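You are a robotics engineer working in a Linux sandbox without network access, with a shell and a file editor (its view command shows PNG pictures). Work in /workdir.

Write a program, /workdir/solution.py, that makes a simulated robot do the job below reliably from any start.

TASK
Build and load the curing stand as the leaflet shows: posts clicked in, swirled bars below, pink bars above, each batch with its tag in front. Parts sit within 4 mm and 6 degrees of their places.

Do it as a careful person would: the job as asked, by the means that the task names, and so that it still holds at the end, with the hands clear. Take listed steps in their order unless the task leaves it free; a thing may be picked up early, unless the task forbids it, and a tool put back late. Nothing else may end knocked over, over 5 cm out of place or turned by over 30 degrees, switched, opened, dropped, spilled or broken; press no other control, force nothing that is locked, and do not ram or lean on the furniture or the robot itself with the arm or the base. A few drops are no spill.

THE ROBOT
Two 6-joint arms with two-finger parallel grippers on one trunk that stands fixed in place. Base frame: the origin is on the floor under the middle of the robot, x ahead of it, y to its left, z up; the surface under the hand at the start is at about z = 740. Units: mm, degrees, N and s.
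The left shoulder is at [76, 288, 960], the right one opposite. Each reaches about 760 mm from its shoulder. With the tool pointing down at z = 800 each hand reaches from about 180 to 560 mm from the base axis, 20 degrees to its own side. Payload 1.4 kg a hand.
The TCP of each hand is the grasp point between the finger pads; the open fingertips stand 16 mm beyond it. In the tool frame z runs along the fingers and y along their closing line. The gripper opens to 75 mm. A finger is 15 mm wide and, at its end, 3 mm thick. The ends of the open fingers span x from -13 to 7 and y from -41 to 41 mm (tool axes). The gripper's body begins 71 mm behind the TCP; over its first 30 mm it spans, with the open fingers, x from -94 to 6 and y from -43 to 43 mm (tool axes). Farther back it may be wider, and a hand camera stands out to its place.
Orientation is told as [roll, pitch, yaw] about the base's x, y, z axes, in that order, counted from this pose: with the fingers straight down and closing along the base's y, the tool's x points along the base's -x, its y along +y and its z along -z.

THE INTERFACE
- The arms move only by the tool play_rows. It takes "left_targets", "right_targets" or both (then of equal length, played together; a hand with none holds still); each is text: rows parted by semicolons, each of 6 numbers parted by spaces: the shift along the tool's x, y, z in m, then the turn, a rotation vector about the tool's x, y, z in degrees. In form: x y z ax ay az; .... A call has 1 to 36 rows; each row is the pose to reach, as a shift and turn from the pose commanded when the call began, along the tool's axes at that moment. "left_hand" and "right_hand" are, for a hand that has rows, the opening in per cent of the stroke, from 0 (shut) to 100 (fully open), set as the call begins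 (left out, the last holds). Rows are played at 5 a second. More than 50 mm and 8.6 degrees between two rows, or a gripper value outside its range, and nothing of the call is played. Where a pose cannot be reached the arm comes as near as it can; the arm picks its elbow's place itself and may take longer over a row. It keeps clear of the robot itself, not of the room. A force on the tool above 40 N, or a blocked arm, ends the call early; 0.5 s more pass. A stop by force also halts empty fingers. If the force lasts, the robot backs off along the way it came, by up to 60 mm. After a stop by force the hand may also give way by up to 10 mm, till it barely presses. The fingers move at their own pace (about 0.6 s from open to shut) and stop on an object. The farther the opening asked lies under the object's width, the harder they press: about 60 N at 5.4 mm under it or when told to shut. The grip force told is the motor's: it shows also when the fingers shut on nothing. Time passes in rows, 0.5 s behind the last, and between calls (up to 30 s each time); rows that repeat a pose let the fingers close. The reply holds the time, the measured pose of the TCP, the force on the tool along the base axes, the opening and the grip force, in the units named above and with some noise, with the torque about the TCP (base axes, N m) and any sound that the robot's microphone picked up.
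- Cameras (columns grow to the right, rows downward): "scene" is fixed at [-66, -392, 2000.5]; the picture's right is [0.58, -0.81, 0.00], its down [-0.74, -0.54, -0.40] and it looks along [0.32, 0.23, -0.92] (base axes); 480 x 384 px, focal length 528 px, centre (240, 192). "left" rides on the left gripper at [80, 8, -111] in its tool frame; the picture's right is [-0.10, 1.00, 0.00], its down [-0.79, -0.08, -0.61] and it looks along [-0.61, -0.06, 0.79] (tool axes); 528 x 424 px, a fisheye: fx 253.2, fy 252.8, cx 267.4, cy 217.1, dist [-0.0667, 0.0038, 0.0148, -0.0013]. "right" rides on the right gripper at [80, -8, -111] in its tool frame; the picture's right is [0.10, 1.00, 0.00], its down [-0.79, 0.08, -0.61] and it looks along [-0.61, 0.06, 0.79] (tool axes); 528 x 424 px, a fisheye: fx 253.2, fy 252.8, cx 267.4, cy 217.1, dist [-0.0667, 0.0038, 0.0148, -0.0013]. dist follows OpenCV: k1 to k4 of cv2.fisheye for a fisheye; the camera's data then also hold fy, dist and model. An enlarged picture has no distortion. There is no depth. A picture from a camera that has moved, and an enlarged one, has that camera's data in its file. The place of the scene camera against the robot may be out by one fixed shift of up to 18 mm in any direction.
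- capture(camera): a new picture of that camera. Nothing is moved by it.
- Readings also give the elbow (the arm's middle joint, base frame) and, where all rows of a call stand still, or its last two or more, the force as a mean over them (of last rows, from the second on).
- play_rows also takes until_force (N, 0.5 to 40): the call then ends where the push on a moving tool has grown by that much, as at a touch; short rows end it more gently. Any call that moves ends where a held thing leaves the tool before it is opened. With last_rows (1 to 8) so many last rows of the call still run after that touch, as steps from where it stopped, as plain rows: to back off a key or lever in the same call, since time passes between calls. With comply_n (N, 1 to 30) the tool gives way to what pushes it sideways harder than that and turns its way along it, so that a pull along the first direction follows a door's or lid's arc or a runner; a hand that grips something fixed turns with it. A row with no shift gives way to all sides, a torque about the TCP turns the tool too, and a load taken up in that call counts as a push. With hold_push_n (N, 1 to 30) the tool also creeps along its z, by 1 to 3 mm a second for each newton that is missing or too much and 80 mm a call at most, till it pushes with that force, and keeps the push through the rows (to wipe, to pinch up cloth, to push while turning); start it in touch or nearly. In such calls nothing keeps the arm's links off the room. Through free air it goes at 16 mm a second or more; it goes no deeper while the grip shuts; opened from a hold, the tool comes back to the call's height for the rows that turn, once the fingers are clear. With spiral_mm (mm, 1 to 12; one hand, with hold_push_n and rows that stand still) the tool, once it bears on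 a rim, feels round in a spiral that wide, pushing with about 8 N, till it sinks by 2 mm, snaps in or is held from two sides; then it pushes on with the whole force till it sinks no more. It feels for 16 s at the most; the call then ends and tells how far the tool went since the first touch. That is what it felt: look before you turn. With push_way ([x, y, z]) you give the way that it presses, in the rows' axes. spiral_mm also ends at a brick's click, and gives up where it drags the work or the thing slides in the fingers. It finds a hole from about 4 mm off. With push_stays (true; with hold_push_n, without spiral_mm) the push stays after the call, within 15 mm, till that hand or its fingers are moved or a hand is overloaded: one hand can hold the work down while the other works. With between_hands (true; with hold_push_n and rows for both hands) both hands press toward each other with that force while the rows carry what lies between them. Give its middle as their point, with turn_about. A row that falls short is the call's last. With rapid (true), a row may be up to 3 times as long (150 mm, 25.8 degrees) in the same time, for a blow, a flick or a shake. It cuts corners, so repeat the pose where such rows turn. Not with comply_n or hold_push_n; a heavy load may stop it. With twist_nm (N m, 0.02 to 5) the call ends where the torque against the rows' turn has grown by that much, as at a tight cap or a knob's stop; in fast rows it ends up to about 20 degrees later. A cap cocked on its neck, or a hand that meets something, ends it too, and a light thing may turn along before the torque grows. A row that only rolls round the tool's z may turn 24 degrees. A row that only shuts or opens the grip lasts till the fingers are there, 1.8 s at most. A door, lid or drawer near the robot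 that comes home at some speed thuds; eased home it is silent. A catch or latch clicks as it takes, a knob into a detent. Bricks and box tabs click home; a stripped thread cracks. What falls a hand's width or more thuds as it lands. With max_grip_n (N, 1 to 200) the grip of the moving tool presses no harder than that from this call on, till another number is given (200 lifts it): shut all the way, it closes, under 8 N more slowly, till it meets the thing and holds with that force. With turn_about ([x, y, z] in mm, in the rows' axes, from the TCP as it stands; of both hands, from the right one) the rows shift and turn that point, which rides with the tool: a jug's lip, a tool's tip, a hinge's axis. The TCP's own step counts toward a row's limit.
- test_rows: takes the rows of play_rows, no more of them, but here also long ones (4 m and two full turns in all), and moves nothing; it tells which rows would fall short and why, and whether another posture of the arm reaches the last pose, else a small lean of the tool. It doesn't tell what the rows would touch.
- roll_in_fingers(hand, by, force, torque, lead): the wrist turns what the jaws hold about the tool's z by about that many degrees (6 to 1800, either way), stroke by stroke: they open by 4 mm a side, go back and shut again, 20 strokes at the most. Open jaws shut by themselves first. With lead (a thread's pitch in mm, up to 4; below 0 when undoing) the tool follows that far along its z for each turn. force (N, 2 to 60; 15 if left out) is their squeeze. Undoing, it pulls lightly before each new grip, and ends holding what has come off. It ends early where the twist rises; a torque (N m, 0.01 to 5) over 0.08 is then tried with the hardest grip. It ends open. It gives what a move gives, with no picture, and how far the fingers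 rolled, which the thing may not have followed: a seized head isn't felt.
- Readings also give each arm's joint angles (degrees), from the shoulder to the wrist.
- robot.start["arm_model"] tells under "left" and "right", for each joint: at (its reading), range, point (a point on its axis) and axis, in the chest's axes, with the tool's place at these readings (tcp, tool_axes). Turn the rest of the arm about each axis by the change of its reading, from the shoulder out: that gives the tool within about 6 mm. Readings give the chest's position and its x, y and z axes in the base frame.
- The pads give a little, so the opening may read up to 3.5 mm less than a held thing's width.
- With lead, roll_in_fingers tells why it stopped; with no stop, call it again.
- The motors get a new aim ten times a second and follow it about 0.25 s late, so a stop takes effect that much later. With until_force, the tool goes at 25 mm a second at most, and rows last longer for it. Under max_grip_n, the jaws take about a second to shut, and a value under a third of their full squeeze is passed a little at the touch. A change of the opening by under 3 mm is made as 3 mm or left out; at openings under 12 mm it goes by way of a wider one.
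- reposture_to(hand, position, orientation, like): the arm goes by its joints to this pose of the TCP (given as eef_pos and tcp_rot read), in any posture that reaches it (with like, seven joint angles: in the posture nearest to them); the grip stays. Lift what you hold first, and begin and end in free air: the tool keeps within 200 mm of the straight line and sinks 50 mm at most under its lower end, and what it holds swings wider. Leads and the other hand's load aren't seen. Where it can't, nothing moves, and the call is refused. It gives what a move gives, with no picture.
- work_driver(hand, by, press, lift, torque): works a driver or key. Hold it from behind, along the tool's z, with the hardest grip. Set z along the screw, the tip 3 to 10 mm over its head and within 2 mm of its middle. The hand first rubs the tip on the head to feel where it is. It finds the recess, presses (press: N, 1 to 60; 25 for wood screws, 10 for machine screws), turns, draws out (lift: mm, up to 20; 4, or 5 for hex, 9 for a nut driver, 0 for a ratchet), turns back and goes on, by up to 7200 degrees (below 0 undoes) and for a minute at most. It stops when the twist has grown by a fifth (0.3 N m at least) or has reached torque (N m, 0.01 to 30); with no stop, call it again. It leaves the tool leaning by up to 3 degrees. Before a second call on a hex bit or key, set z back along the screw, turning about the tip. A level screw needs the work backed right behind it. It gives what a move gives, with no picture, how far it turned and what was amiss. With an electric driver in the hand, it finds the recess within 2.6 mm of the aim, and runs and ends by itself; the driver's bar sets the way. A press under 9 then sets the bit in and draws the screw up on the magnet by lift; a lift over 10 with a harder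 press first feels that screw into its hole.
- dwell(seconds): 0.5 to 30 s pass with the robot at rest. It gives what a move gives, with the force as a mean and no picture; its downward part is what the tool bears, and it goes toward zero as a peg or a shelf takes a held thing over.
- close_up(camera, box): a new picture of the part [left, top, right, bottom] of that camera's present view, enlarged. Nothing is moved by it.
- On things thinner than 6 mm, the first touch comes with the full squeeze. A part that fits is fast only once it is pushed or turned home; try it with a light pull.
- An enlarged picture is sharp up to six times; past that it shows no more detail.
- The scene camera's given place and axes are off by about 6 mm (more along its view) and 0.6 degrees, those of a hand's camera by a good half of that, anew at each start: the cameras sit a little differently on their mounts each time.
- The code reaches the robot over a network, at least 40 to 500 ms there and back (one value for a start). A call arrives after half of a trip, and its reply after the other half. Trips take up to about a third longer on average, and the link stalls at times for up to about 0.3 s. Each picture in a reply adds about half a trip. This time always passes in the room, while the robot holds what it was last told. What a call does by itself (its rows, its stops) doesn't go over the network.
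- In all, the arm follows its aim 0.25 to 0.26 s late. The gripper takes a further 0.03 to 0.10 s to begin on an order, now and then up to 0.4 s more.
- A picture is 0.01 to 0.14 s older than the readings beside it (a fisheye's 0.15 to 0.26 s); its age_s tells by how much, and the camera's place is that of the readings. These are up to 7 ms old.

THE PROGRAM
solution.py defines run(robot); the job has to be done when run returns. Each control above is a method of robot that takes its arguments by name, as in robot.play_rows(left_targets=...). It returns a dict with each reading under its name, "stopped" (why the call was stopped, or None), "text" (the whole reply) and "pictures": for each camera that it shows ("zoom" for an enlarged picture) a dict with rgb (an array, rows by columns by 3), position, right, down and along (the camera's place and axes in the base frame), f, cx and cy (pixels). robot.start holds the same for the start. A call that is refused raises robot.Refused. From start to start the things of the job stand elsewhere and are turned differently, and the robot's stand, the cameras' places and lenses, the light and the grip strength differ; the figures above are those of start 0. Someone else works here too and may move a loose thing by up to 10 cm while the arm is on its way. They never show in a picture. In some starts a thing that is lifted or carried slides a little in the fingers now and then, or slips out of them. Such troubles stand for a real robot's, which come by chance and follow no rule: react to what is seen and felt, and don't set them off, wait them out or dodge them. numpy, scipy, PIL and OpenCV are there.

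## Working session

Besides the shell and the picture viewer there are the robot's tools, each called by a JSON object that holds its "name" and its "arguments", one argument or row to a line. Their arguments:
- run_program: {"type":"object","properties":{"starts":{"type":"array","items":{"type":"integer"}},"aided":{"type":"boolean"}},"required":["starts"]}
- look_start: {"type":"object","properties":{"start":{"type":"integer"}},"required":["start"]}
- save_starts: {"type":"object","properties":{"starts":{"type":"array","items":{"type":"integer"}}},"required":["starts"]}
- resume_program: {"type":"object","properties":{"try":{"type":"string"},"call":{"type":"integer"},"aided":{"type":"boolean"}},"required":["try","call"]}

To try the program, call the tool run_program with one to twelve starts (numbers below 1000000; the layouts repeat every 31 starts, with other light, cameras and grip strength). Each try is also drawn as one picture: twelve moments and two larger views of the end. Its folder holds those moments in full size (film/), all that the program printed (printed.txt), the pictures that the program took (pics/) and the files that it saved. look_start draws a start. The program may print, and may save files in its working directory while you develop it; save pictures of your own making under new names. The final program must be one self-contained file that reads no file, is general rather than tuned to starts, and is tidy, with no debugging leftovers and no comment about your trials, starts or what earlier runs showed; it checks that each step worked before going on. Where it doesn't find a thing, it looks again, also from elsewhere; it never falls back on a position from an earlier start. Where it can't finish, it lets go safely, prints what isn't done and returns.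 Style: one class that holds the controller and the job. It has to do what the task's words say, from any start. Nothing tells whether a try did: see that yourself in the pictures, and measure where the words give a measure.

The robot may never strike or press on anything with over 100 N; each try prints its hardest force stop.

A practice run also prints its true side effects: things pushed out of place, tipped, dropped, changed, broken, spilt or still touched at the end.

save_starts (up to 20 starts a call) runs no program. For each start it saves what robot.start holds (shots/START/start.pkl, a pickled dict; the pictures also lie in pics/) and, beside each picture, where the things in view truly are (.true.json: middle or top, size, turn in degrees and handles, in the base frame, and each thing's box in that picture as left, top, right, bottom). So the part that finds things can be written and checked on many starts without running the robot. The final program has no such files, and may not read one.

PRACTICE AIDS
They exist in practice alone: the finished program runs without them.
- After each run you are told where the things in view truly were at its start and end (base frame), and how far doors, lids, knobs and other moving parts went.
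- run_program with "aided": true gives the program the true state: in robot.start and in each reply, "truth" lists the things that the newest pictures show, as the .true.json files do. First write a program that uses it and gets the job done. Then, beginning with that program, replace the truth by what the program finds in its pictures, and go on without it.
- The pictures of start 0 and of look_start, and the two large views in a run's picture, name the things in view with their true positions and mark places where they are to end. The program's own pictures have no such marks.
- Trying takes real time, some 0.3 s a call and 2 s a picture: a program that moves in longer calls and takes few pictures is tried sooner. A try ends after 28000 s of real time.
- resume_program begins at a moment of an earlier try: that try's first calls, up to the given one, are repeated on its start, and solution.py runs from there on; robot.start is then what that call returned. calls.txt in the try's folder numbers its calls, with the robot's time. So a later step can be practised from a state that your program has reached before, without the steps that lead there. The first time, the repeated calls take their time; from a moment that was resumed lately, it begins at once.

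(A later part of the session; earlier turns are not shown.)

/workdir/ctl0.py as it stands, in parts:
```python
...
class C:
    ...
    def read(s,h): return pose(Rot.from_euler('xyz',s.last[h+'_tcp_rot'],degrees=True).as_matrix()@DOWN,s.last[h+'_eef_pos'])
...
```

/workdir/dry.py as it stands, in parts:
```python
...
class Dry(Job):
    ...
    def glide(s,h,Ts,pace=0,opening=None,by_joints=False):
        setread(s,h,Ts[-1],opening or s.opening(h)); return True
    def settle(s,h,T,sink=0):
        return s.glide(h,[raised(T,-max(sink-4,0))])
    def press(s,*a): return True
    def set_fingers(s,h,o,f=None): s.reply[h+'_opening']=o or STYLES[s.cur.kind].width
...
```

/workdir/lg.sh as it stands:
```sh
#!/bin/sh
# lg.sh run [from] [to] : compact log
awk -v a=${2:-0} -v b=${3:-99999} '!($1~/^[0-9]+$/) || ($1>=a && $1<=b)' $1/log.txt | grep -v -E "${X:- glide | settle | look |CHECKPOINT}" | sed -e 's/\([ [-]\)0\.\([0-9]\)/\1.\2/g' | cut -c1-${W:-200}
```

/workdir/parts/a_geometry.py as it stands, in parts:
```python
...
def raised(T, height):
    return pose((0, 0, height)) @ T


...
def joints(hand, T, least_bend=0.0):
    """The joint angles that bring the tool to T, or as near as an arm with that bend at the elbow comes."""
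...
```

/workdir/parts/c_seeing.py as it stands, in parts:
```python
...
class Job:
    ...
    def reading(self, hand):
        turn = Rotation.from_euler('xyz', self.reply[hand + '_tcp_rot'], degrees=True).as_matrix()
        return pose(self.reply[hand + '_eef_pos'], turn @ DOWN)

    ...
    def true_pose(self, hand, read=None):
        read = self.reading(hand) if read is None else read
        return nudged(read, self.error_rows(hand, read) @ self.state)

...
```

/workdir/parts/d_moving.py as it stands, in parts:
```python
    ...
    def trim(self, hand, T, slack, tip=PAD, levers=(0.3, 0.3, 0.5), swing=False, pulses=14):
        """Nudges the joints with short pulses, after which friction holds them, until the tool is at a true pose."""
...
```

```bash
cd /workdir && python - <<'EOF'
s=open('dry.py').read()
s=s.replace('''    def settle(s,h,T,sink=0):
        return s.glide(h,[raised(T,-max(sink-4,0))])
''','''    def trim(s,h,T,*a,**k): s.glide(h,[T])
    def angles(s,h): return joints(h,s.reading(h))
    def swing(s,h,z): return s.glide(h,[raised(s.true_pose(h),z)])
''')
open('dry.py','w').write(s)
EOF
timeout 300 python dry.py 1
```

```text
1 OK 6s sw13L t28 | sw14L t20 | sw15L t10 | sw16L t10 | sw17L t10 | sw18L t10 | sw19L t20 l-6 | ro20R t20 l6 | po6L t29 | po3R t29 | po5L t29 | po4R t36 | gr1L t10 | pi7L t20 | pi8L t35 l7 | pi9R t28 | pi10R t20 | pi11R t20 | pi12R t28 | ro20R t20
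```

{"name": "run_program", "arguments": {
  "starts": [0,1,2]
}}

```text
start 0: the program ran to its end; ended at 1334 s after 911 calls; force stops 0; side effects: cr post1 is still touched; picture: runs/026_start0/film.png
truly, at the start (base frame, mm): bottom slatted shelf middle [408.0, -118.0, 748.0], turned -92.0 degrees; green-ended shelf middle [243.0, -127.0, 748.0], turned -93.0 degrees; swirled soap bar middle [209.0, 144.0, 770.0], turned -111.0 degrees; swirled soap bar middle [273.0, 133.0, 770.0], turned -90.0 degrees; swirled soap bar middle [337.0, 144.0, 770.0], turned -81.0 degrees; swirled soap bar middle [403.0, 133.0, 770.0], turned -92.0 degrees; swirled soap bar middle [458.0, 150.0, 770.0], turned -94.0 degrees; swirled soap bar middle [528.0, 144.0, 770.0], turned -86.0 degrees; batch tag middle [538.0, 32.0, 764.0], turned -94.0 degrees; rose clay soap bar middle [210.0, -376.0, 770.0], turned -106.0 degrees; rose clay soap bar middle [267.0, -377.0, 770.0], turned -90.0 degrees; rose clay soap bar middle [330.0, -396.0, 770.0], turned -94.0 degrees; rose clay soap bar middle [389.0, -393.0, 770.0], turned -95.0 degrees; rose clay soap bar middle [450.0, -371.0, 770.0], turned -70.0 degrees; rose clay soap bar middle [523.0, -404.0, 770.0], turned -102.0 degrees; batch tag middle [520.0, -238.0, 764.0], turned -94.0 degrees
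truly, at the end (base frame, mm): bottom slatted shelf middle [406.0, -118.0, 748.0], turned -93.0 degrees; green-ended shelf middle [243.0, -127.0, 748.0], turned -93.0 degrees; swirled soap bar middle [407.0, -239.0, 778.0], turned 178.0 degrees; swirled soap bar middle [410.0, -190.0, 778.0], turned 178.0 degrees; swirled soap bar middle [412.0, -141.0, 778.0], turned 178.0 degrees; swirled soap bar middle [414.0, -96.0, 778.0], turned -3.0 degrees; swirled soap bar middle [417.0, -47.0, 778.0], turned -3.0 degrees; swirled soap bar middle [418.0, 3.0, 778.0], turned -2.0 degrees; batch tag middle [351.0, -117.0, 768.0], turned -94.0 degrees; rose clay soap bar middle [210.0, -376.0, 770.0], turned -106.0 degrees; rose clay soap bar middle [267.0, -377.0, 770.0], turned -90.0 degrees; rose clay soap bar middle [330.0, -396.0, 770.0], turned -94.0 degrees; rose clay soap bar middle [389.0, -393.0, 770.0], turned -95.0 degrees; rose clay soap bar middle [450.0, -371.0, 770.0], turned -70.0 degrees; rose clay soap bar middle [523.0, -404.0, 770.0], turned -102.0 degrees; batch tag middle [246.0, -491.0, 741.0], turned 176.0 degrees

  File "/workdir/core.py", line 1304, in work
    self.build()
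    ~~~~~~~~~~^^
  File "/workdir/core.py", line 1295, in build
    self.fill('post', bottom, self.next_post)
    ~~~~~~~~~^^^^^^^^^^^^^^^^^^^^^^^^^^^^^^^^
  File "/workdir/core.py", line 1283, in fill
    self.transfer(planner)
    ~~~~~~~~~~~~~^^^^^^^^^
  File "/workdir/core.py", line 1246, in transfer
    self.put(plan.part, plan.base, plan.seat)
    ~~~~~~~~^^^^^^^^^^^^^^^^^^^^^^^^^^^^^^^^^
  File "/workdir/core.py", line 1207, in put
    raise Trouble('the %s does not go in' % part.kind)
core.Trouble: the post does not go in

start 1: the program ran to its end; ended at 1746 s after 1074 calls; force stops 1, the hardest at 40 N; side effects: none; picture: runs/026_start1/film.png
truly, at the start (base frame, mm): bottom slatted shelf middle [462.0, 35.0, 748.0], turned -91.0 degrees; green-ended shelf middle [297.0, 43.0, 748.0], turned -89.0 degrees; swirled soap bar middle [253.0, 281.0, 770.0], turned -87.0 degrees; swirled soap bar middle [304.0, 302.0, 770.0], turned -84.0 degrees; swirled soap bar middle [357.0, 305.0, 770.0], turned -94.0 degrees; swirled soap bar middle [441.0, 302.0, 770.0], turned -87.0 degrees; swirled soap bar middle [513.0, 286.0, 770.0], turned -93.0 degrees; swirled soap bar middle [575.0, 265.0, 770.0], turned -69.0 degrees; batch tag middle [580.0, 168.0, 764.0], turned -89.0 degrees; rose clay soap bar middle [254.0, -215.0, 770.0], turned -79.0 degrees; rose clay soap bar middle [320.0, -257.0, 770.0], turned -110.0 degrees; rose clay soap bar middle [379.0, -214.0, 770.0], turned -92.0 degrees; rose clay soap bar middle [435.0, -237.0, 770.0], turned -80.0 degrees; rose clay soap bar middle [511.0, -218.0, 770.0], turned -85.0 degrees; rose clay soap bar middle [585.0, -241.0, 770.0], turned -98.0 degrees; batch tag middle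 [585.0, -102.0, 764.0], turned -89.0 degrees
truly, at the end (base frame, mm): bottom slatted shelf middle [457.0, 43.0, 748.0], turned -92.0 degrees; green-ended shelf middle [457.0, 44.0, 851.0], turned -92.0 degrees; swirled soap bar middle [461.0, -77.0, 778.0], turned -2.0 degrees; swirled soap bar middle [463.0, -29.0, 778.0], turned -2.0 degrees; swirled soap bar middle [464.0, 21.0, 778.0], turned -2.0 degrees; swirled soap bar middle [468.0, 68.0, 778.0], turned -2.0 degrees; swirled soap bar middle [467.0, 115.0, 778.0], turned -1.0 degrees; swirled soap bar middle [470.0, 163.0, 778.0], turned -2.0 degrees; batch tag middle [400.0, 45.0, 763.0], turned -91.0 degrees; rose clay soap bar middle [254.0, -215.0, 770.0], turned -79.0 degrees; rose clay soap bar middle [320.0, -257.0, 770.0], turned -110.0 degrees; rose clay soap bar middle [379.0, -214.0, 770.0], turned -92.0 degrees; rose clay soap bar middle [435.0, -237.0, 770.0], turned -80.0 degrees; rose clay soap bar middle [511.0, -218.0, 770.0], turned -85.0 degrees; rose clay soap bar middle [585.0, -241.0, 770.0], turned -98.0 degrees; batch tag middle [379.0, -322.0, 758.0], turned -3.0 degrees
n work
    self.build()
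    ~~~~~~~~~~^^
  File "/workdir/core.py", line 1297, in build
    self.fill('pink bar', green, lambda: self.next_bar(green, 'pink bar'))
    ~~~~~~~~~^^^^^^^^^^^^^^^^^^^^^^^^^^^^^^^^^^^^^^^^^^^^^^^^^^^^^^^^^^^^^
  File "/workdir/core.py", line 1283, in fill
    self.transfer(planner)
    ~~~~~~~~~~~~~^^^^^^^^^
  File "/workdir/core.py", line 1243, in transfer
    if self.approach(plan):
       ~~~~~~~~~~~~~^^^^^^
  File "/workdir/core.py", line 1136, in approach
    raise Trouble('the %s is not where it was' % part.kind)
core.Trouble: the pink bar is not where it was

start 2: the program ran to its end; ended at 1052 s after 642 calls; force stops 0; side effects: cr post0 is still touched; picture: runs/026_start2/film.png
truly, at the start (base frame, mm): bottom slatted shelf middle [415.0, -20.0, 748.0], turned -90.0 degrees; green-ended shelf middle [267.0, -7.0, 748.0], turned -90.0 degrees; swirled soap bar middle [199.0, 224.0, 770.0], turned -78.0 degrees; swirled soap bar middle [279.0, 245.0, 770.0], turned -85.0 degrees; swirled soap bar middle [339.0, 235.0, 770.0], turned -92.0 degrees; swirled soap bar middle [395.0, 262.0, 770.0], turned -81.0 degrees; swirled soap bar middle [450.0, 240.0, 770.0], turned -95.0 degrees; swirled soap bar middle [562.0, 241.0, 770.0], turned -77.0 degrees; batch tag middle [525.0, 100.0, 764.0], turned -87.0 degrees; rose clay soap bar middle [200.0, -275.0, 770.0], turned -95.0 degrees; rose clay soap bar middle [278.0, -255.0, 770.0], turned -85.0 degrees; rose clay soap bar middle [338.0, -300.0, 770.0], turned -92.0 degrees; rose clay soap bar middle [397.0, -304.0, 770.0], turned -86.0 degrees; rose clay soap bar middle [450.0, -297.0, 770.0], turned -87.0 degrees; rose clay soap bar middle [519.0, -273.0, 770.0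], turned -93.0 degrees; batch tag middle [537.0, -170.0, 764.0], turned -87.0 degrees
truly, at the end (base frame, mm): bottom slatted shelf middle [413.0, -15.0, 748.0], turned -90.0 degrees; green-ended shelf middle [267.0, -7.0, 748.0], turned -90.0 degrees; swirled soap bar middle [424.0, -134.0, 778.0], turned 1.0 degrees; swirled soap bar middle [421.0, -86.0, 778.0], turned 0.0 degrees; swirled soap bar middle [423.0, -38.0, 778.0], turned 1.0 degrees; swirled soap bar middle [422.0, 8.0, 778.0], turned 0.0 degrees; swirled soap bar middle [419.0, 56.0, 778.0], turned -180.0 degrees; swirled soap bar middle [420.0, 105.0, 778.0], turned 0.0 degrees; batch tag middle [357.0, -16.0, 763.0], turned -90.0 degrees; rose clay soap bar middle [200.0, -275.0, 770.0], turned -95.0 degrees; rose clay soap bar middle [278.0, -255.0, 770.0], turned -85.0 degrees; rose clay soap bar middle [338.0, -300.0, 770.0], turned -92.0 degrees; rose clay soap bar middle [397.0, -304.0, 770.0], turned -86.0 degrees; rose clay soap bar middle [450.0, -297.0, 770.0], turned -87.0 degrees; rose clay soap bar middle [519.0, -273.0, 770.0], turned -93.0 degrees; batch tag middle [285.0, -384.0, 758.0], turned -180.0 degrees

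  File "/workdir/core.py", line 1304, in work
    self.build()
    ~~~~~~~~~~^^
  File "/workdir/core.py", line 1295, in build
    self.fill('post', bottom, self.next_post)
    ~~~~~~~~~^^^^^^^^^^^^^^^^^^^^^^^^^^^^^^^^
  File "/workdir/core.py", line 1283, in fill
    self.transfer(planner)
    ~~~~~~~~~~~~~^^^^^^^^^
  File "/workdir/core.py", line 1246, in transfer
    self.put(plan.part, plan.base, plan.seat)
    ~~~~~~~~^^^^^^^^^^^^^^^^^^^^^^^^^^^^^^^^^
  File "/workdir/core.py", line 1207, in put
    raise Trouble('the %s does not go in' % part.kind)
core.Trouble: the post does not go in
```

```bash
cd /workdir && cat > stat.py <<'EOF'
"""one line per transfer"""
import sys,re
for run in sys.argv[1:]:
    print(run); cur=None
    def out():
        if cur: print(' %s %s t%d looks %d pulses %d | in %s | down %s | res %s %s'%(cur['n'],cur['what'],cur['t1']-cur['t0'],cur['looks'],cur['p'],' '.join(cur['in']),' '.join(cur['down']),cur['res'],' '.join(cur['x'])))
    for l in open(run+'/log.txt'):
        w=l.split()
        if len(w)<3 or not w[0].isdigit(): continue
        v=[[float(x) for x in m.split()] for m in re.findall(r'\[([-\d. ]+)\]',l)]
        if w[2]=='plan':
            out(); i=w.index('turn'); cur=dict(n=w[0],what='%s%s%s t%.0f'%(w[3][:4],w[i-2],w[i-1][0].upper(),float(w[i+4])),t0=int(w[1]),t1=0,looks=0,p=0,res='',x=[],down=[]); cur['in']=[]
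        if not cur: continue
        cur['t1']=int(w[1])
        if w[2]=='look': cur['looks']+=1
        if w[2]=='trim': cur['p']+=len(v[0])-1
        if w[2] in('in','down'): cur[w[2]].append('%.0f,%.0f,%.0f'%tuple(v[0][:3]))
        if w[2]=='result': cur['res']='%.0f,%.0f,%.0f %s'%(*v[0][:3],w[-1])
        if w[2] in('STOP','SHORT','TROUBLE'): cur['x'].append(' '.join(w[2:9]) if w[2]=='TROUBLE' else w[2])
    out()
EOF
mv stat.py st.py; python st.py runs/026_start*
```

```text
runs/026_start0
 23 swir7R t0 t12 looks 1 pulses 0 | in  | down  | res  
 26 swir7R t0 t292 looks 18 pulses 178 | in -2,-0,6 -2,-0,7 2,-0,5 | down -1,-0,-0 | res -1,-1,-2 0.96 
 250 swir8R t10 t38 looks 4 pulses 5 | in -1,-0,4 | down -0,0,-1 | res 0,0,-2 0.97 
 269 swir10R t20 t42 looks 6 pulses 7 | in -2,-0,5 | down -1,1,-1 | res -0,1,-2 0.95 
 292 swir12L t20 t47 looks 5 pulses 7 | in -2,1,5 | down 1,-1,-1 | res -2,-1,-1 0.88 
 315 swir11L t10 t41 looks 5 pulses 8 | in -0,1,4 | down 0,-1,-2 | res 0,-1,-1 0.92 
 337 swir9L t10 t34 looks 4 pulses 4 | in -2,1,3 | down -1,3,-1 | res -1,1,-1 0.92 
 354 swir19L t20 t166 looks 14 pulses 88 | in -0,0,9 1,-0,13 -0,1,8 | down -1,-1,1 | res 1,-0,2 0.67 SHORT
 476 rose20R t20 t58 looks 5 pulses 16 | in -4,3,6 | down -4,-2,0 | res -3,-1,-3 0.75 SHORT
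 508 post6R t22 t98 looks 6 pulses 41 | in -0,-1,10 | down 1,-0,1 | res 1,0,-0 1.00 STOP
 574 post3R t15 t5 looks 1 pulses 0 | in  | down  | res  
 576 post3R t15 t233 looks 18 pulses 126 | in -0,-1,10 -3,-0,10 -3,-0,9 -1,-1,10 | down 0,0,10 -2,1,9 -0,2,8 3,1,0 | res 1,0,0 0.91 
 754 post5R t15 t208 looks 18 pulses 111 | in -2,-1,10 -2,-2,9 -2,-0,10 -1,-1,11 | down -0,-2,8 -1,-2,8 -2,-1,9 -0,-1,10 | res  
runs/026_start1
 23 swir10L t20 t164 looks 14 pulses 71 | in 0,-1,-1 -3,2,-0 | down 3,-5,5 -0,2,-2 | res 0,0,-1 0.93 STOP
 127 swir11L t10 t78 looks 5 pulses 31 | in -3,2,1 | down 0,1,-1 | res -1,0,-0 0.97 
 174 swir8L t10 t49 looks 4 pulses 11 | in -2,-0,6 | down -1,1,-2 | res -1,2,-1 0.93 
 199 swir7L t10 t56 looks 5 pulses 17 | in -2,-0,5 | down 1,-0,0 | res 1,2,-1 0.90 
 230 swir9L t10 t38 looks 4 pulses 5 | in -2,1,4 | down -0,-0,-1 | res -0,0,-1 0.93 
 248 swir12L t10 t57 looks 5 pulses 18 | in -2,1,4 | down 1,-1,-1 | res 1,0,-1 0.92 
 280 swir19L t20 t80 looks 6 pulses 34 | in -1,-0,7 | down -1,-1,-1 | res -0,1,1 0.99 
 331 rose20R t20 t184 looks 9 pulses 95 | in -4,0,6 | down -6,1,0 | res -6,1,2 0.99 
 454 post6L t22 t88 looks 6 pulses 27 | in -0,-0,10 | down 1,-1,1 | res 0,-0,1 0.90 
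 505 post3R t29 t208 looks 9 pulses 108 | in -1,1,11 | down 1,-2,0 | res 1,0,0 0.92 STOP
 645 post5L t29 t198 looks 9 pulses 99 | in -1,1,9 | down -1,-2,2 | res 0,-0,1 0.97 
 776 post4R t36 t12 looks 1 pulses 0 | in  | down  | res  
 779 post4L t29 t12 looks 1 pulses 0 | in  | down  | res  
 782 post4R t36 t14 looks 1 pulses 0 | in  | down  | res  
 785 post4L t29 t13 looks 1 pulses 0 | in  | down  | res  
 788 post4R t36 t236 looks 12 pulses 120 | in -1,1,11 -2,0,10 | down -0,-1,1 | res 1,-0,0 0.93 STOP
 946 gree1L t10 t185 looks 9 pulses 100 | in 0,0,18 | down 0,-2,2 | res 1,0,-0 0.96 
 1072 pink17L t20 t7 looks 1 pulses 0 | in  | down  | res  
runs/026_start2
 23 swir9R t28 t14 looks 1 pulses 0 | in  | down  | res  
 26 swir9L t20 t86 looks 5 pulses 19 | in -1,1,0 | down 2,0,1 | res -2,-1,-1 0.91 STOP
 64 swir9R t10 t185 looks 9 pulses 103 | in -3,3,4 | down 3,1,-1 | res 2,1,-0 0.94 
 194 swir11L t20 t44 looks 4 pulses 4 | in -1,2,-0 | down -1,0,1 | res -1,1,-1 0.94 
 213 swir12L t10 t33 looks 4 pulses 2 | in -2,2,-1 | down -1,2,1 | res -1,1,-1 0.88 
 228 swir7L t10 t49 looks 6 pulses 12 | in -0,1,5 | down 1,0,-0 | res -3,-1,-0 0.89 
 255 swir10L t10 t36 looks 4 pulses 5 | in -1,-0,4 | down -0,0,-1 | res -2,-1,-0 0.92 
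 273 swir8L t10 t57 looks 9 pulses 18 | in -2,1,4 | down -2,0,-0 | res -1,0,-1 0.92 
 309 swir19L t20 t136 looks 9 pulses 74 | in -2,1,8 | down -0,0,2 | res 1,-0,2 0.98 
 406 rose20R t20 t185 looks 9 pulses 98 | in -4,-0,7 | down -5,-1,0 | res 8,-1,2 0.82 
 531 post6L t22 t164 looks 15 pulses 71 | in -1,0,10 -1,1,10 -1,1,10 -1,0,10 | down -1,1,10 -1,-1,10 -2,-1,10 -2,-2,10 | res  
```

View /workdir/runs/026_start1/film.png

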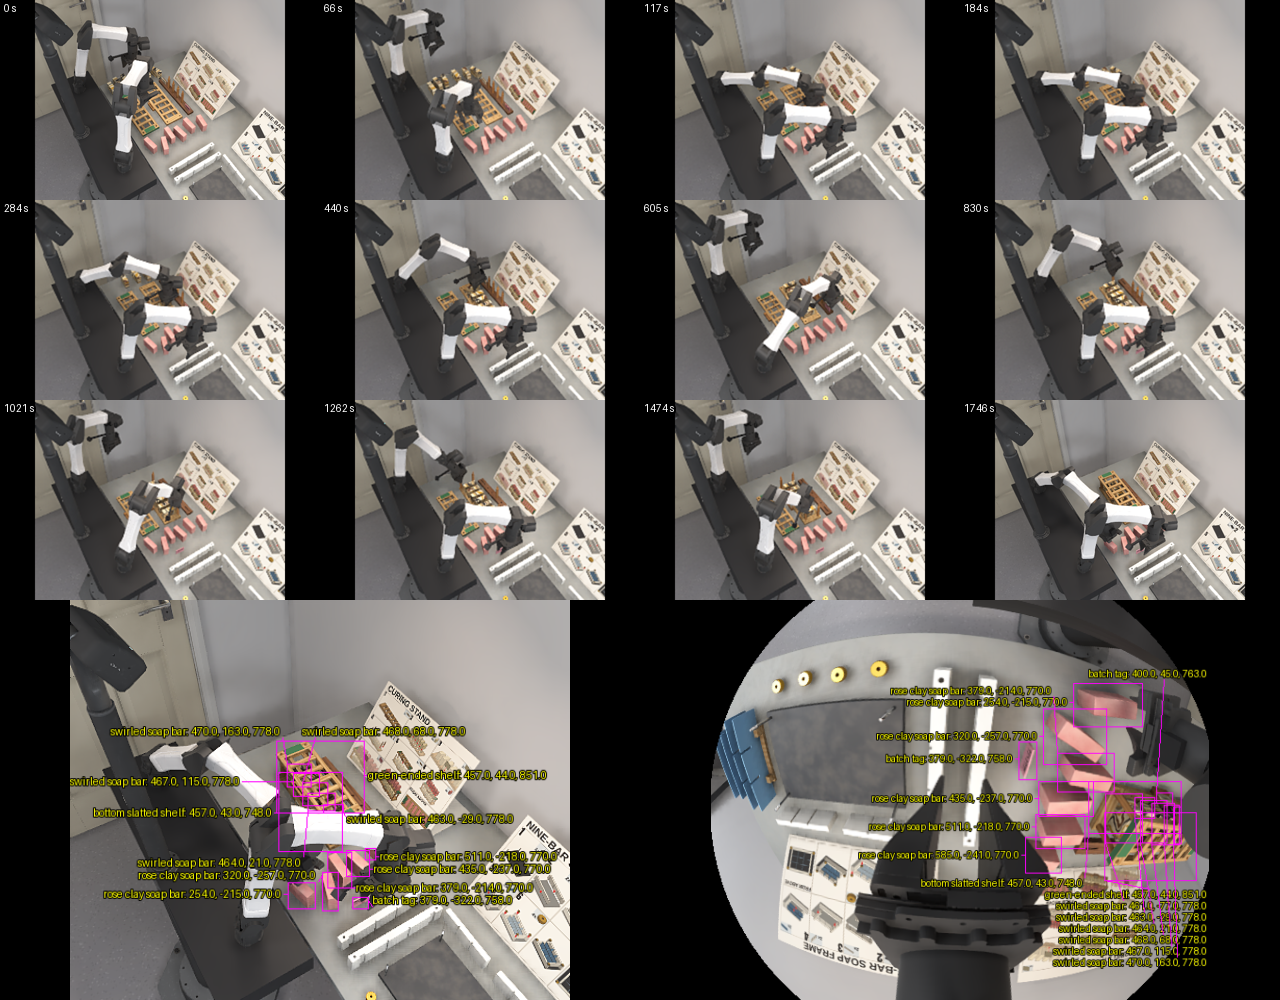

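```bash
cd /workdir && X=' look |CHECK|follow| grip | miss ' W=230 ./lg.sh runs/026_start0 26 110; echo; X=' look |CHECK|follow| grip | miss ' W=230 ./lg.sh runs/026_start1 505 650
```

```text
26 72 plan swirled bar 7 right turn 0 0 tilt .00 lean 14 at [.00 .00 13.0] open 44 spare 2.50
27 76 glide right [2.31 .24 -.06 .16 -.15 .03]
28 76 trim right [.64] [-.29 -.13 -.98 .11 -.27 .61] bias [.00 -.20 -.25 .00 .00 .00] [.15 .05 .00 .00 .00 .00]
29 78 glide right [.46 1.23 .45 .46 -.17 -.18]
30 80 trim right [1.39 .87] [-.04 .53 1.45 .24 -.19 .02] bias [.00 -.20 -.25 -.04 .00 .00] [.15 .05 .00 -.04 .00 .00]
30 80 at grasp [-.02 .53 1.42 .24 -.20 .02]
31 82 closed 27.70 30.60
32 84 glide right [-.44 -.35 -.66 -.15 -.06 .02]
33 92 glide right [1.84 -.10 .60 -.17 -.32 -.28]
48 111 trim right [4.3 1.94 1.30 1.30 1.00 .94 1.00 1.04 1.00 .96 .99 1.01 1.07 1.00] [-1.97 .65 -1.83 -1.13 -1.94 .16] bias [.00 -.05 -.25 .04 .03 .01] [.15 .02 .00 -.15 .03 -.05]
63 129 trim right [1.92 1.71 1.65 1.69 1.63 1.61 1.62 1.61 1.63 1.68 1.67 1.72 1.68 1.72] [-5.3 .41 -4.3 -1.26 -3.5 -.30] bias [.00 -.08 -.25 .04 -.01 .04] [.15 -.01 .00 -.14 .01 -.11]
78 148 trim right [1.82 1.66 1.15 1.21 1.29 1.21 1.35 1.40 1.29 1.27 1.31 1.27 1.31 1.19] [-3.3 .97 -3.1 -1.25 -2.39 .06] bias [.00 -.09 -.25 .13 .02 -.08] [.15 .00 .00 -.24 -.02 -.10]
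93 166 trim right [2.81 1.67 1.68 1.71 1.74 1.85 1.62 1.62 1.64 1.60 1.58 1.60 1.69 1.64] [-5.0 .78 -4.3 -1.55 -3.5 .06] bias [.00 -.03 -.25 .13 .01 -.02] [.15 .07 .00 -.23 .03 -.01]
108 185 trim right [1.88 1.64 1.70 1.71 1.71 1.72 1.68 1.76 1.64 1.71 1.64 1.76 1.64 1.61] [-4.8 .71 -3.6 -1.15 -3.6 .22] bias [.00 .01 -.25 .11 .02 .02] [.15 .11 .00 -.21 .06 -.10]
Traceback (most recent call last):
  File "/workdir/dev.py", line 61, in guarded
    try: f()
         ~^^
  File "/workdir/core.py", line 1304, in work
    self.build()
    ~~~~~~~~~~^^
  File "/workdir/core.py", line 1295, in build
    self.fill('post', bottom, self.next_post)
    ~~~~~~~~~^^^^^^^^^^^^^^^^^^^^^^^^^^^^^^^^
  File "/workdir/core.py", line 1283, in fill
    self.transfer(planner)
    ~~~~~~~~~~~~~^^^^^^^^^
  File "/workdir/core.py", line 1246, in transfer
    self.put(plan.part, plan.base, plan.seat)
    ~~~~~~~~^^^^^^^^^^^^^^^^^^^^^^^^^^^^^^^^^
  File "/workdir/core.py", line 1207, in put
    raise Trouble('the %s does not go in' % part.kind)
core.Trouble: the post does not go in

505 860 result post [.42 -.18 .73 .28 -.08 .00] .90
505 860 plan post 3 right turn 25.63 24.65 tilt 29.00 lean 0 at [.00 .00 68.0] open 32 spare 5
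506 866 glide left [-6.9 2.66 -4.7 -.26 .92 -.19]
508 874 glide right [-7.0 4.0 -8.6 .07 1.32 .47]
523 895 trim right [8.2 1.69 5.3 3.5 7.9 1.86 5.4 5.0 4.4 6.0 3.2 4.7 4.9 5.9] [-4.7 -2.26 -8.2 1.29 -4.7 .26] bias [.00 .29 -.48 .74 .52 -.37] [.15 -.04 .23 -.35 .27 .02]
524 897 glide right [-5.3 -2.73 -5.1 -.39 .97 -.09]
528 902 trim right [6.5 7.4 3.7 8.5 1.08] [-.14 .37 1.05 .15 -2.64 .07] bias [.00 .46 -.64 .96 .52 -.35] [.15 -.21 .39 -.40 .27 .03]
528 902 at grasp [-.05 .34 .60 .14 -2.65 .13]
529 905 closed 14.60 55.70
530 907 glide right [-5.4 -2.03 -5.7 -.31 .78 .11]
531 911 glide right [-6.4 1.90 -6.0 -.47 1.32 .51]
546 931 trim right [8.4 1.79 1.63 1.66 .84 .85 .85 .89 .92 .99 .94 .99 .97 1.00] [-1.09 4.5 -.35 -3.7 -.23 5.1] bias [.00 .23 -.64 .79 .57 -.37] [.15 .03 .39 -.23 .22 .06]
561 951 trim right [2.39 1.05 .90 .92 .98 .98 .99 1.03 1.05 1.21 1.28 1.40 1.00 1.02] [.36 4.5 -.06 -3.9 .26 5.3] bias [.00 .22 -.64 .72 .57 -.35] [.15 .03 .39 -.16 .21 .00]
576 971 trim right [1.11 1.16 1.19 1.03 1.05 1.07 1.06 1.11 1.13 1.23 1.09 1.10 1.11 1.13] [-1.04 4.8 -.56 -4.4 .05 6.3] bias [.00 .22 -.64 .70 .57 -.38] [.15 .03 .39 -.14 .21 .04]
591 991 trim right [1.64 1.55 1.22 1.21 1.73 1.73 1.25 1.91 1.89 1.47 1.48 1.26 1.24 1.25] [-.92 5.0 -.27 -4.8 -.59 7.2] bias [.00 .38 -.64 .50 .57 -.51] [.15 .04 .39 .06 .21 -.04]
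606 1011 trim right [1.40 1.98 1.68 1.33 1.35 1.46 1.39 1.45 1.40 1.43 1.47 1.53 1.48 1.44] [-2.01 5.4 -1.37 -5.5 -.97 8.3] bias [.00 .27 -.64 .73 .57 -.40] [.15 .14 .39 -.03 .21 .06]
621 1031 trim right [1.52 1.42 1.40 1.39 1.41 1.42 1.51 1.53 1.55 1.66 1.57 1.57 1.76 2.39] [-2.59 5.8 .69 -5.8 -1.99 9.4] bias [.00 .34 -.64 .70 .57 -.45] [.15 .16 .39 .08 .21 .04]
636 1051 trim right [1.79 1.81 1.60 1.64 1.61 1.87 1.66 1.71 1.94 1.87 1.68 1.68 1.71 1.79] [-3.2 6.4 -.19 -6.4 -2.11 10.1] bias [.00 .29 -.64 .80 .59 -.34] [.15 .35 .39 -.02 .19 .04]
637 1053 in [-1.32 .95 10.6 -6.1 -1.87 10.5] [-1.00 -2.20 3.6]
638 1055 glide right [.16 -1.41 3.2 -.44 -.57 .17]
638 1055 down [.90 -1.85 .17 -.43 -.59 .20] [.10 1.30 5.6] 0
639 1057 press 10 [-1.76 -.42 -2.34 -.54 -.30 .40] [.29 .25 .08 .00 -.09 -.04] [1.20 .00 10.1] [-.06 .15 .02] []
640 1059 press 16 [-4.2 -1.40 -4.9 -.68 .07 .40] [.29 .36 .40 -.03 -.08 -.05] [2.00 .70 13.8] [-.08 .41 .03] []
641 1061 press 22 [-7.2 -2.75 -8.0 -.79 .57 .36] [.24 .49 .79 -.05 .02 -.10] [.00 .00 20.1] [-.07 .33 .04] []
642 1063 STOP stopped in row 5 (right hand): the arm was blocked; the commanded pose is now the measured one
642 1063 press 28 [-.17 -1.47 -1.84 -.51 -.61 .24] [.14 .17 .22 -.36 -.18 .01] [.00 -.30 5.3] [-.16 .26 .00] []
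644 1068 glide right [-6.5 -2.51 -16.7 -1.09 2.85 .10]
645 1068 result post [.91 .08 .10 -.50 .76 .00] .92
645 1068 plan post 5 left turn -26.31 -14.05 tilt 29.00 lean 0 at [.00 .00 68.0] open 32 spare 5
646 1074 glide right [-2.89 2.91 -1.34 .72 2.26 -.11]
647 1080 glide left [-3.5 .20 -2.07 -.26 .59 -.12]
Traceback (most recent call last):
  File "/workdir/dev.py", line 61, in guarded
    try: f()
         ~^^
  File "/workdir/core.py", line 1304, in work
    self.build()
    ~~~~~~~~~~^^
  File "/workdir/core.py", line 1297, in build
    self.fill('pink bar', green, lambda: self.next_bar(green, 'pink bar'))
    ~~~~~~~~~^^^^^^^^^^^^^^^^^^^^^^^^^^^^^^^^^^^^^^^^^^^^^^^^^^^^^^^^^^^^^
  File "/workdir/core.py", line 1283, in fill
    self.transfer(planner)
    ~~~~~~~~~~~~~^^^^^^^^^
  File "/workdir/core.py", line 1243, in transfer
    if self.approach(plan):
       ~~~~~~~~~~~~~^^^^^^
  File "/workdir/core.py", line 1136, in approach
    raise Trouble('the %s is not where it was' % part.kind)
core.Trouble: the pink bar is not where it was
```

```bash
cd /workdir && sed -i 's/!(\$1~\/^\[0-9\]+\$\/) || (\$1>=a \&\& \$1<=b)/($1~\/^[0-9]+$\/) \&\& $1>=a \&\& $1<=b/' lg.sh && cat lg.sh && X='CHECK|follow' W=150 ./lg.sh runs/026_start1 23 127 | sed 's/bias.*//' | head -60; grep -h "press" runs/026_start*/log.txt | grep -v "\[\]$" | cut -c1-260 | head; grep -h " down " runs/026_start*/log.txt | grep -v " 0$"
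```

```text
#!/bin/sh
# lg.sh run [from] [to] : compact log
awk -v a=${2:-0} -v b=${3:-99999} '($1~/^[0-9]+$/) && $1>=a && $1<=b' $1/log.txt | grep -v -E "${X:- glide | settle | look |CHECKPOINT}" | sed -e 's/\([ [-]\)0\.\([0-9]\)/\1.\2/g' | cut -c1-${W:-200}
23 66 look right [280.0 -174.5 915.2] jump [-.68 -.58 .16 -.35 .09 -.13] b0.99 g1.00 r0.82
23 66 bar pink bar .95 [576.5 -233.6] 82.55
23 66 bar pink bar .93 [502.2 -211.9] -85.24
23 66 bar pink bar .91 [310.9 -252.9] 70.61
23 66 bar pink bar .91 [426.0 -231.3] -79.83
23 66 bar pink bar .89 [243.3 -211.2] -77.73
23 66 bar pink bar .87 [369.7 -209.7] -91.16
23 66 plan swirled bar 10 left turn 0 0 tilt 20.00 lean 0 at [.00 .00 13.0] open 44 spare 5
24 76 glide right [-1.63 -.80 .18 -.45 .47 -.22]
26 86 glide left [1.55 -1.32 .95 .05 .00 -.35]
27 86 look left [241.0 289.3 830.3] jump [1.06 -.12 .41 -.08 -.30 -.09] b0.95 g0.99 r1.00
28 88 trim left [2.81 1.20] [-1.01 -.45 -.21 -.29 1.07 .34] 
29 90 glide left [1.50 -1.06 .37 .28 -.17 -.32]
30 91 trim left [1.82 1.07] [.50 .84 .37 .76 .13 .27] 
30 91 at grasp [.54 .98 .46 .81 .10 .23]
31 94 closed 27.70 26.60
32 96 glide left [1.84 .14 .72 .29 -.37 -.04]
34 106 glide left [-4.5 3.2 -9.2 1.26 1.25 -.14]
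35 106 look left [444.1 -74.2 803.2] jump [-2.30 2.92 -2.31 .09 -.10 -.18] b0.99 g1.00 r0.97
35 106 grip swirled bar [-.22 -.14 .24 .14 -1.48 -.04] .87
35 106 miss [5.4 -6.2 .86 -.42 .13 .13]
38 111 trim left [8.2 2.68 2.40 .71] [-.99 .46 -1.44 -.74 -1.06 .11] 
39 111 look left [449.1 -82.4 806.6] jump [-1.11 -1.80 -.19 -.02 -.17 -.20] b0.99 g1.00 r0.97
39 111 grip swirled bar [.33 .07 -.28 -.03 .18 .16] .89
39 111 miss [1.52 1.97 .19 .24 .42 .15]
52 130 trim left [2.55 1.30 4.6 1.64 2.41 1.58 1.43 2.67 .92 2.76 1.49 1.53 .95 .70] [-1.67 -.07 -1.88 .18 -1.32 -.01] 
53 130 look left [450.2 -80.6 805.8] jump [-.09 .72 -.63 -.02 .00 .05] b0.99 g1.00 r0.98
53 130 grip swirled bar [.14 -.02 .05 .03 1.68 -.07] .91
53 130 miss [1.19 -.60 .39 -.04 -.13 -.02]
59 139 trim left [1.40 4.0 .95 1.00 2.52 2.23 .78] [1.25 -.77 3.4 -.53 .12 -.12] 
60 139 look left [451.4 -83.7 811.7] jump [-1.63 -.90 .04 .05 -.01 -.10] b0.99 r0.97
60 139 grip swirled bar [.03 .08 -.14 .02 .56 .09] .91
60 139 miss [2.01 .91 -.52 .17 -.27 .24]
61 141 trim left [2.30 .56] [.28 .42 -2.19 .37 .69 -.12] 
62 141 look left [452.8 -82.6 806.8] jump [.44 -.69 .62 -.28 -.26 -.03] b0.99 r0.98
62 141 grip swirled bar [.07 -.01 -.07 -.06 .03 .01] .92
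62 141 miss [-.58 .58 .23 -.07 -.20 .10]
63 144 in [.34 -1.16 -.90 .27 .75 -.18] [-9.9 9.4 .50]
64 145 glide left [2.53 -4.2 7.9 -.80 -.90 -.04]
64 145 down [2.91 -4.6 4.8 -.81 -.91 -.05] [11.1 -11.5 -.20] 0
65 147 glide left [.34 .06 -3.9 .16 .19 -.03]
66 149 glide left [-1.12 3.5 -1.02 .55 .61 .20]
67 149 look left [448.6 -76.5 811.8] jump [-1.57 1.22 -1.29 .29 .19 -.16] b0.99 g0.96 r0.98
67 149 grip swirled bar [.06 -.02 -1.02 .17 1.61 -.12] .84
67 149 miss [6.9 -7.5 -.60 -.21 -.95 .06]
74 160 trim left [10.2 5.0 4.3 5.4 3.1 2.88 1.45 .84] [1.86 -.15 4.3 -.64 .81 -.12] 
75 160 look left [457.1 -85.4 812.3] jump [2.52 -2.58 1.01 -.02 .08 .12] b0.99 r0.99
75 160 grip swirled bar [-.34 .02 1.01 -.02 -2.90 .10] .87
75 160 miss [-5.0 2.59 -.72 .21 .78 -.07]
78 164 trim left [5.7 2.43 2.95 .41] [-.57 -.32 .40 .09 -.83 -.22] 
79 164 look left [453.3 -83.0 808.6] jump [1.47 -.67 .08 -.07 .06 .27] b0.99 r0.99
79 164 grip swirled bar [-.02 -.04 .01 -.01 .16 -.02] .94
79 164 miss [-1.66 .96 -.09 -.01 .24 -.04]
88 178 STOP stopped in row 3 (left hand): the force on the tool passed its limit at 40 N (the readings are from after the stop); the commanded pose is
88 178 trim left [1.94 1.40 3.5 9.4 5.1 1.49 1.46 9.0 1.19] [-7.6 6.3 -13.9 2.87 2.96 -.14] 
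89 178 look left [443.6 -75.2 801.5] jump [-.78 .20 6.1 -1.02 -1.05 .31] b0.99 r0.98
89 178 grip swirled bar [-.69 -.09 -1.95 .15 -2.10 -.16] .85
89 178 miss [4.2 -3.2 .76 -.62 .02 -.14]
103 198 trim left [5.4 5.3 2.87 3.7 2.03 2.48 1.53 3.2 3.1 2.92 2.40 3.2 3.3 2.54] [.67 -1.01 2.50 -.76 -2.79 -.13] 
104 198 look left [452.8 -82.7 803.0] jump [3.2 -3.6 -4.4 .59 .70 .08] b0.99 r0.87
```

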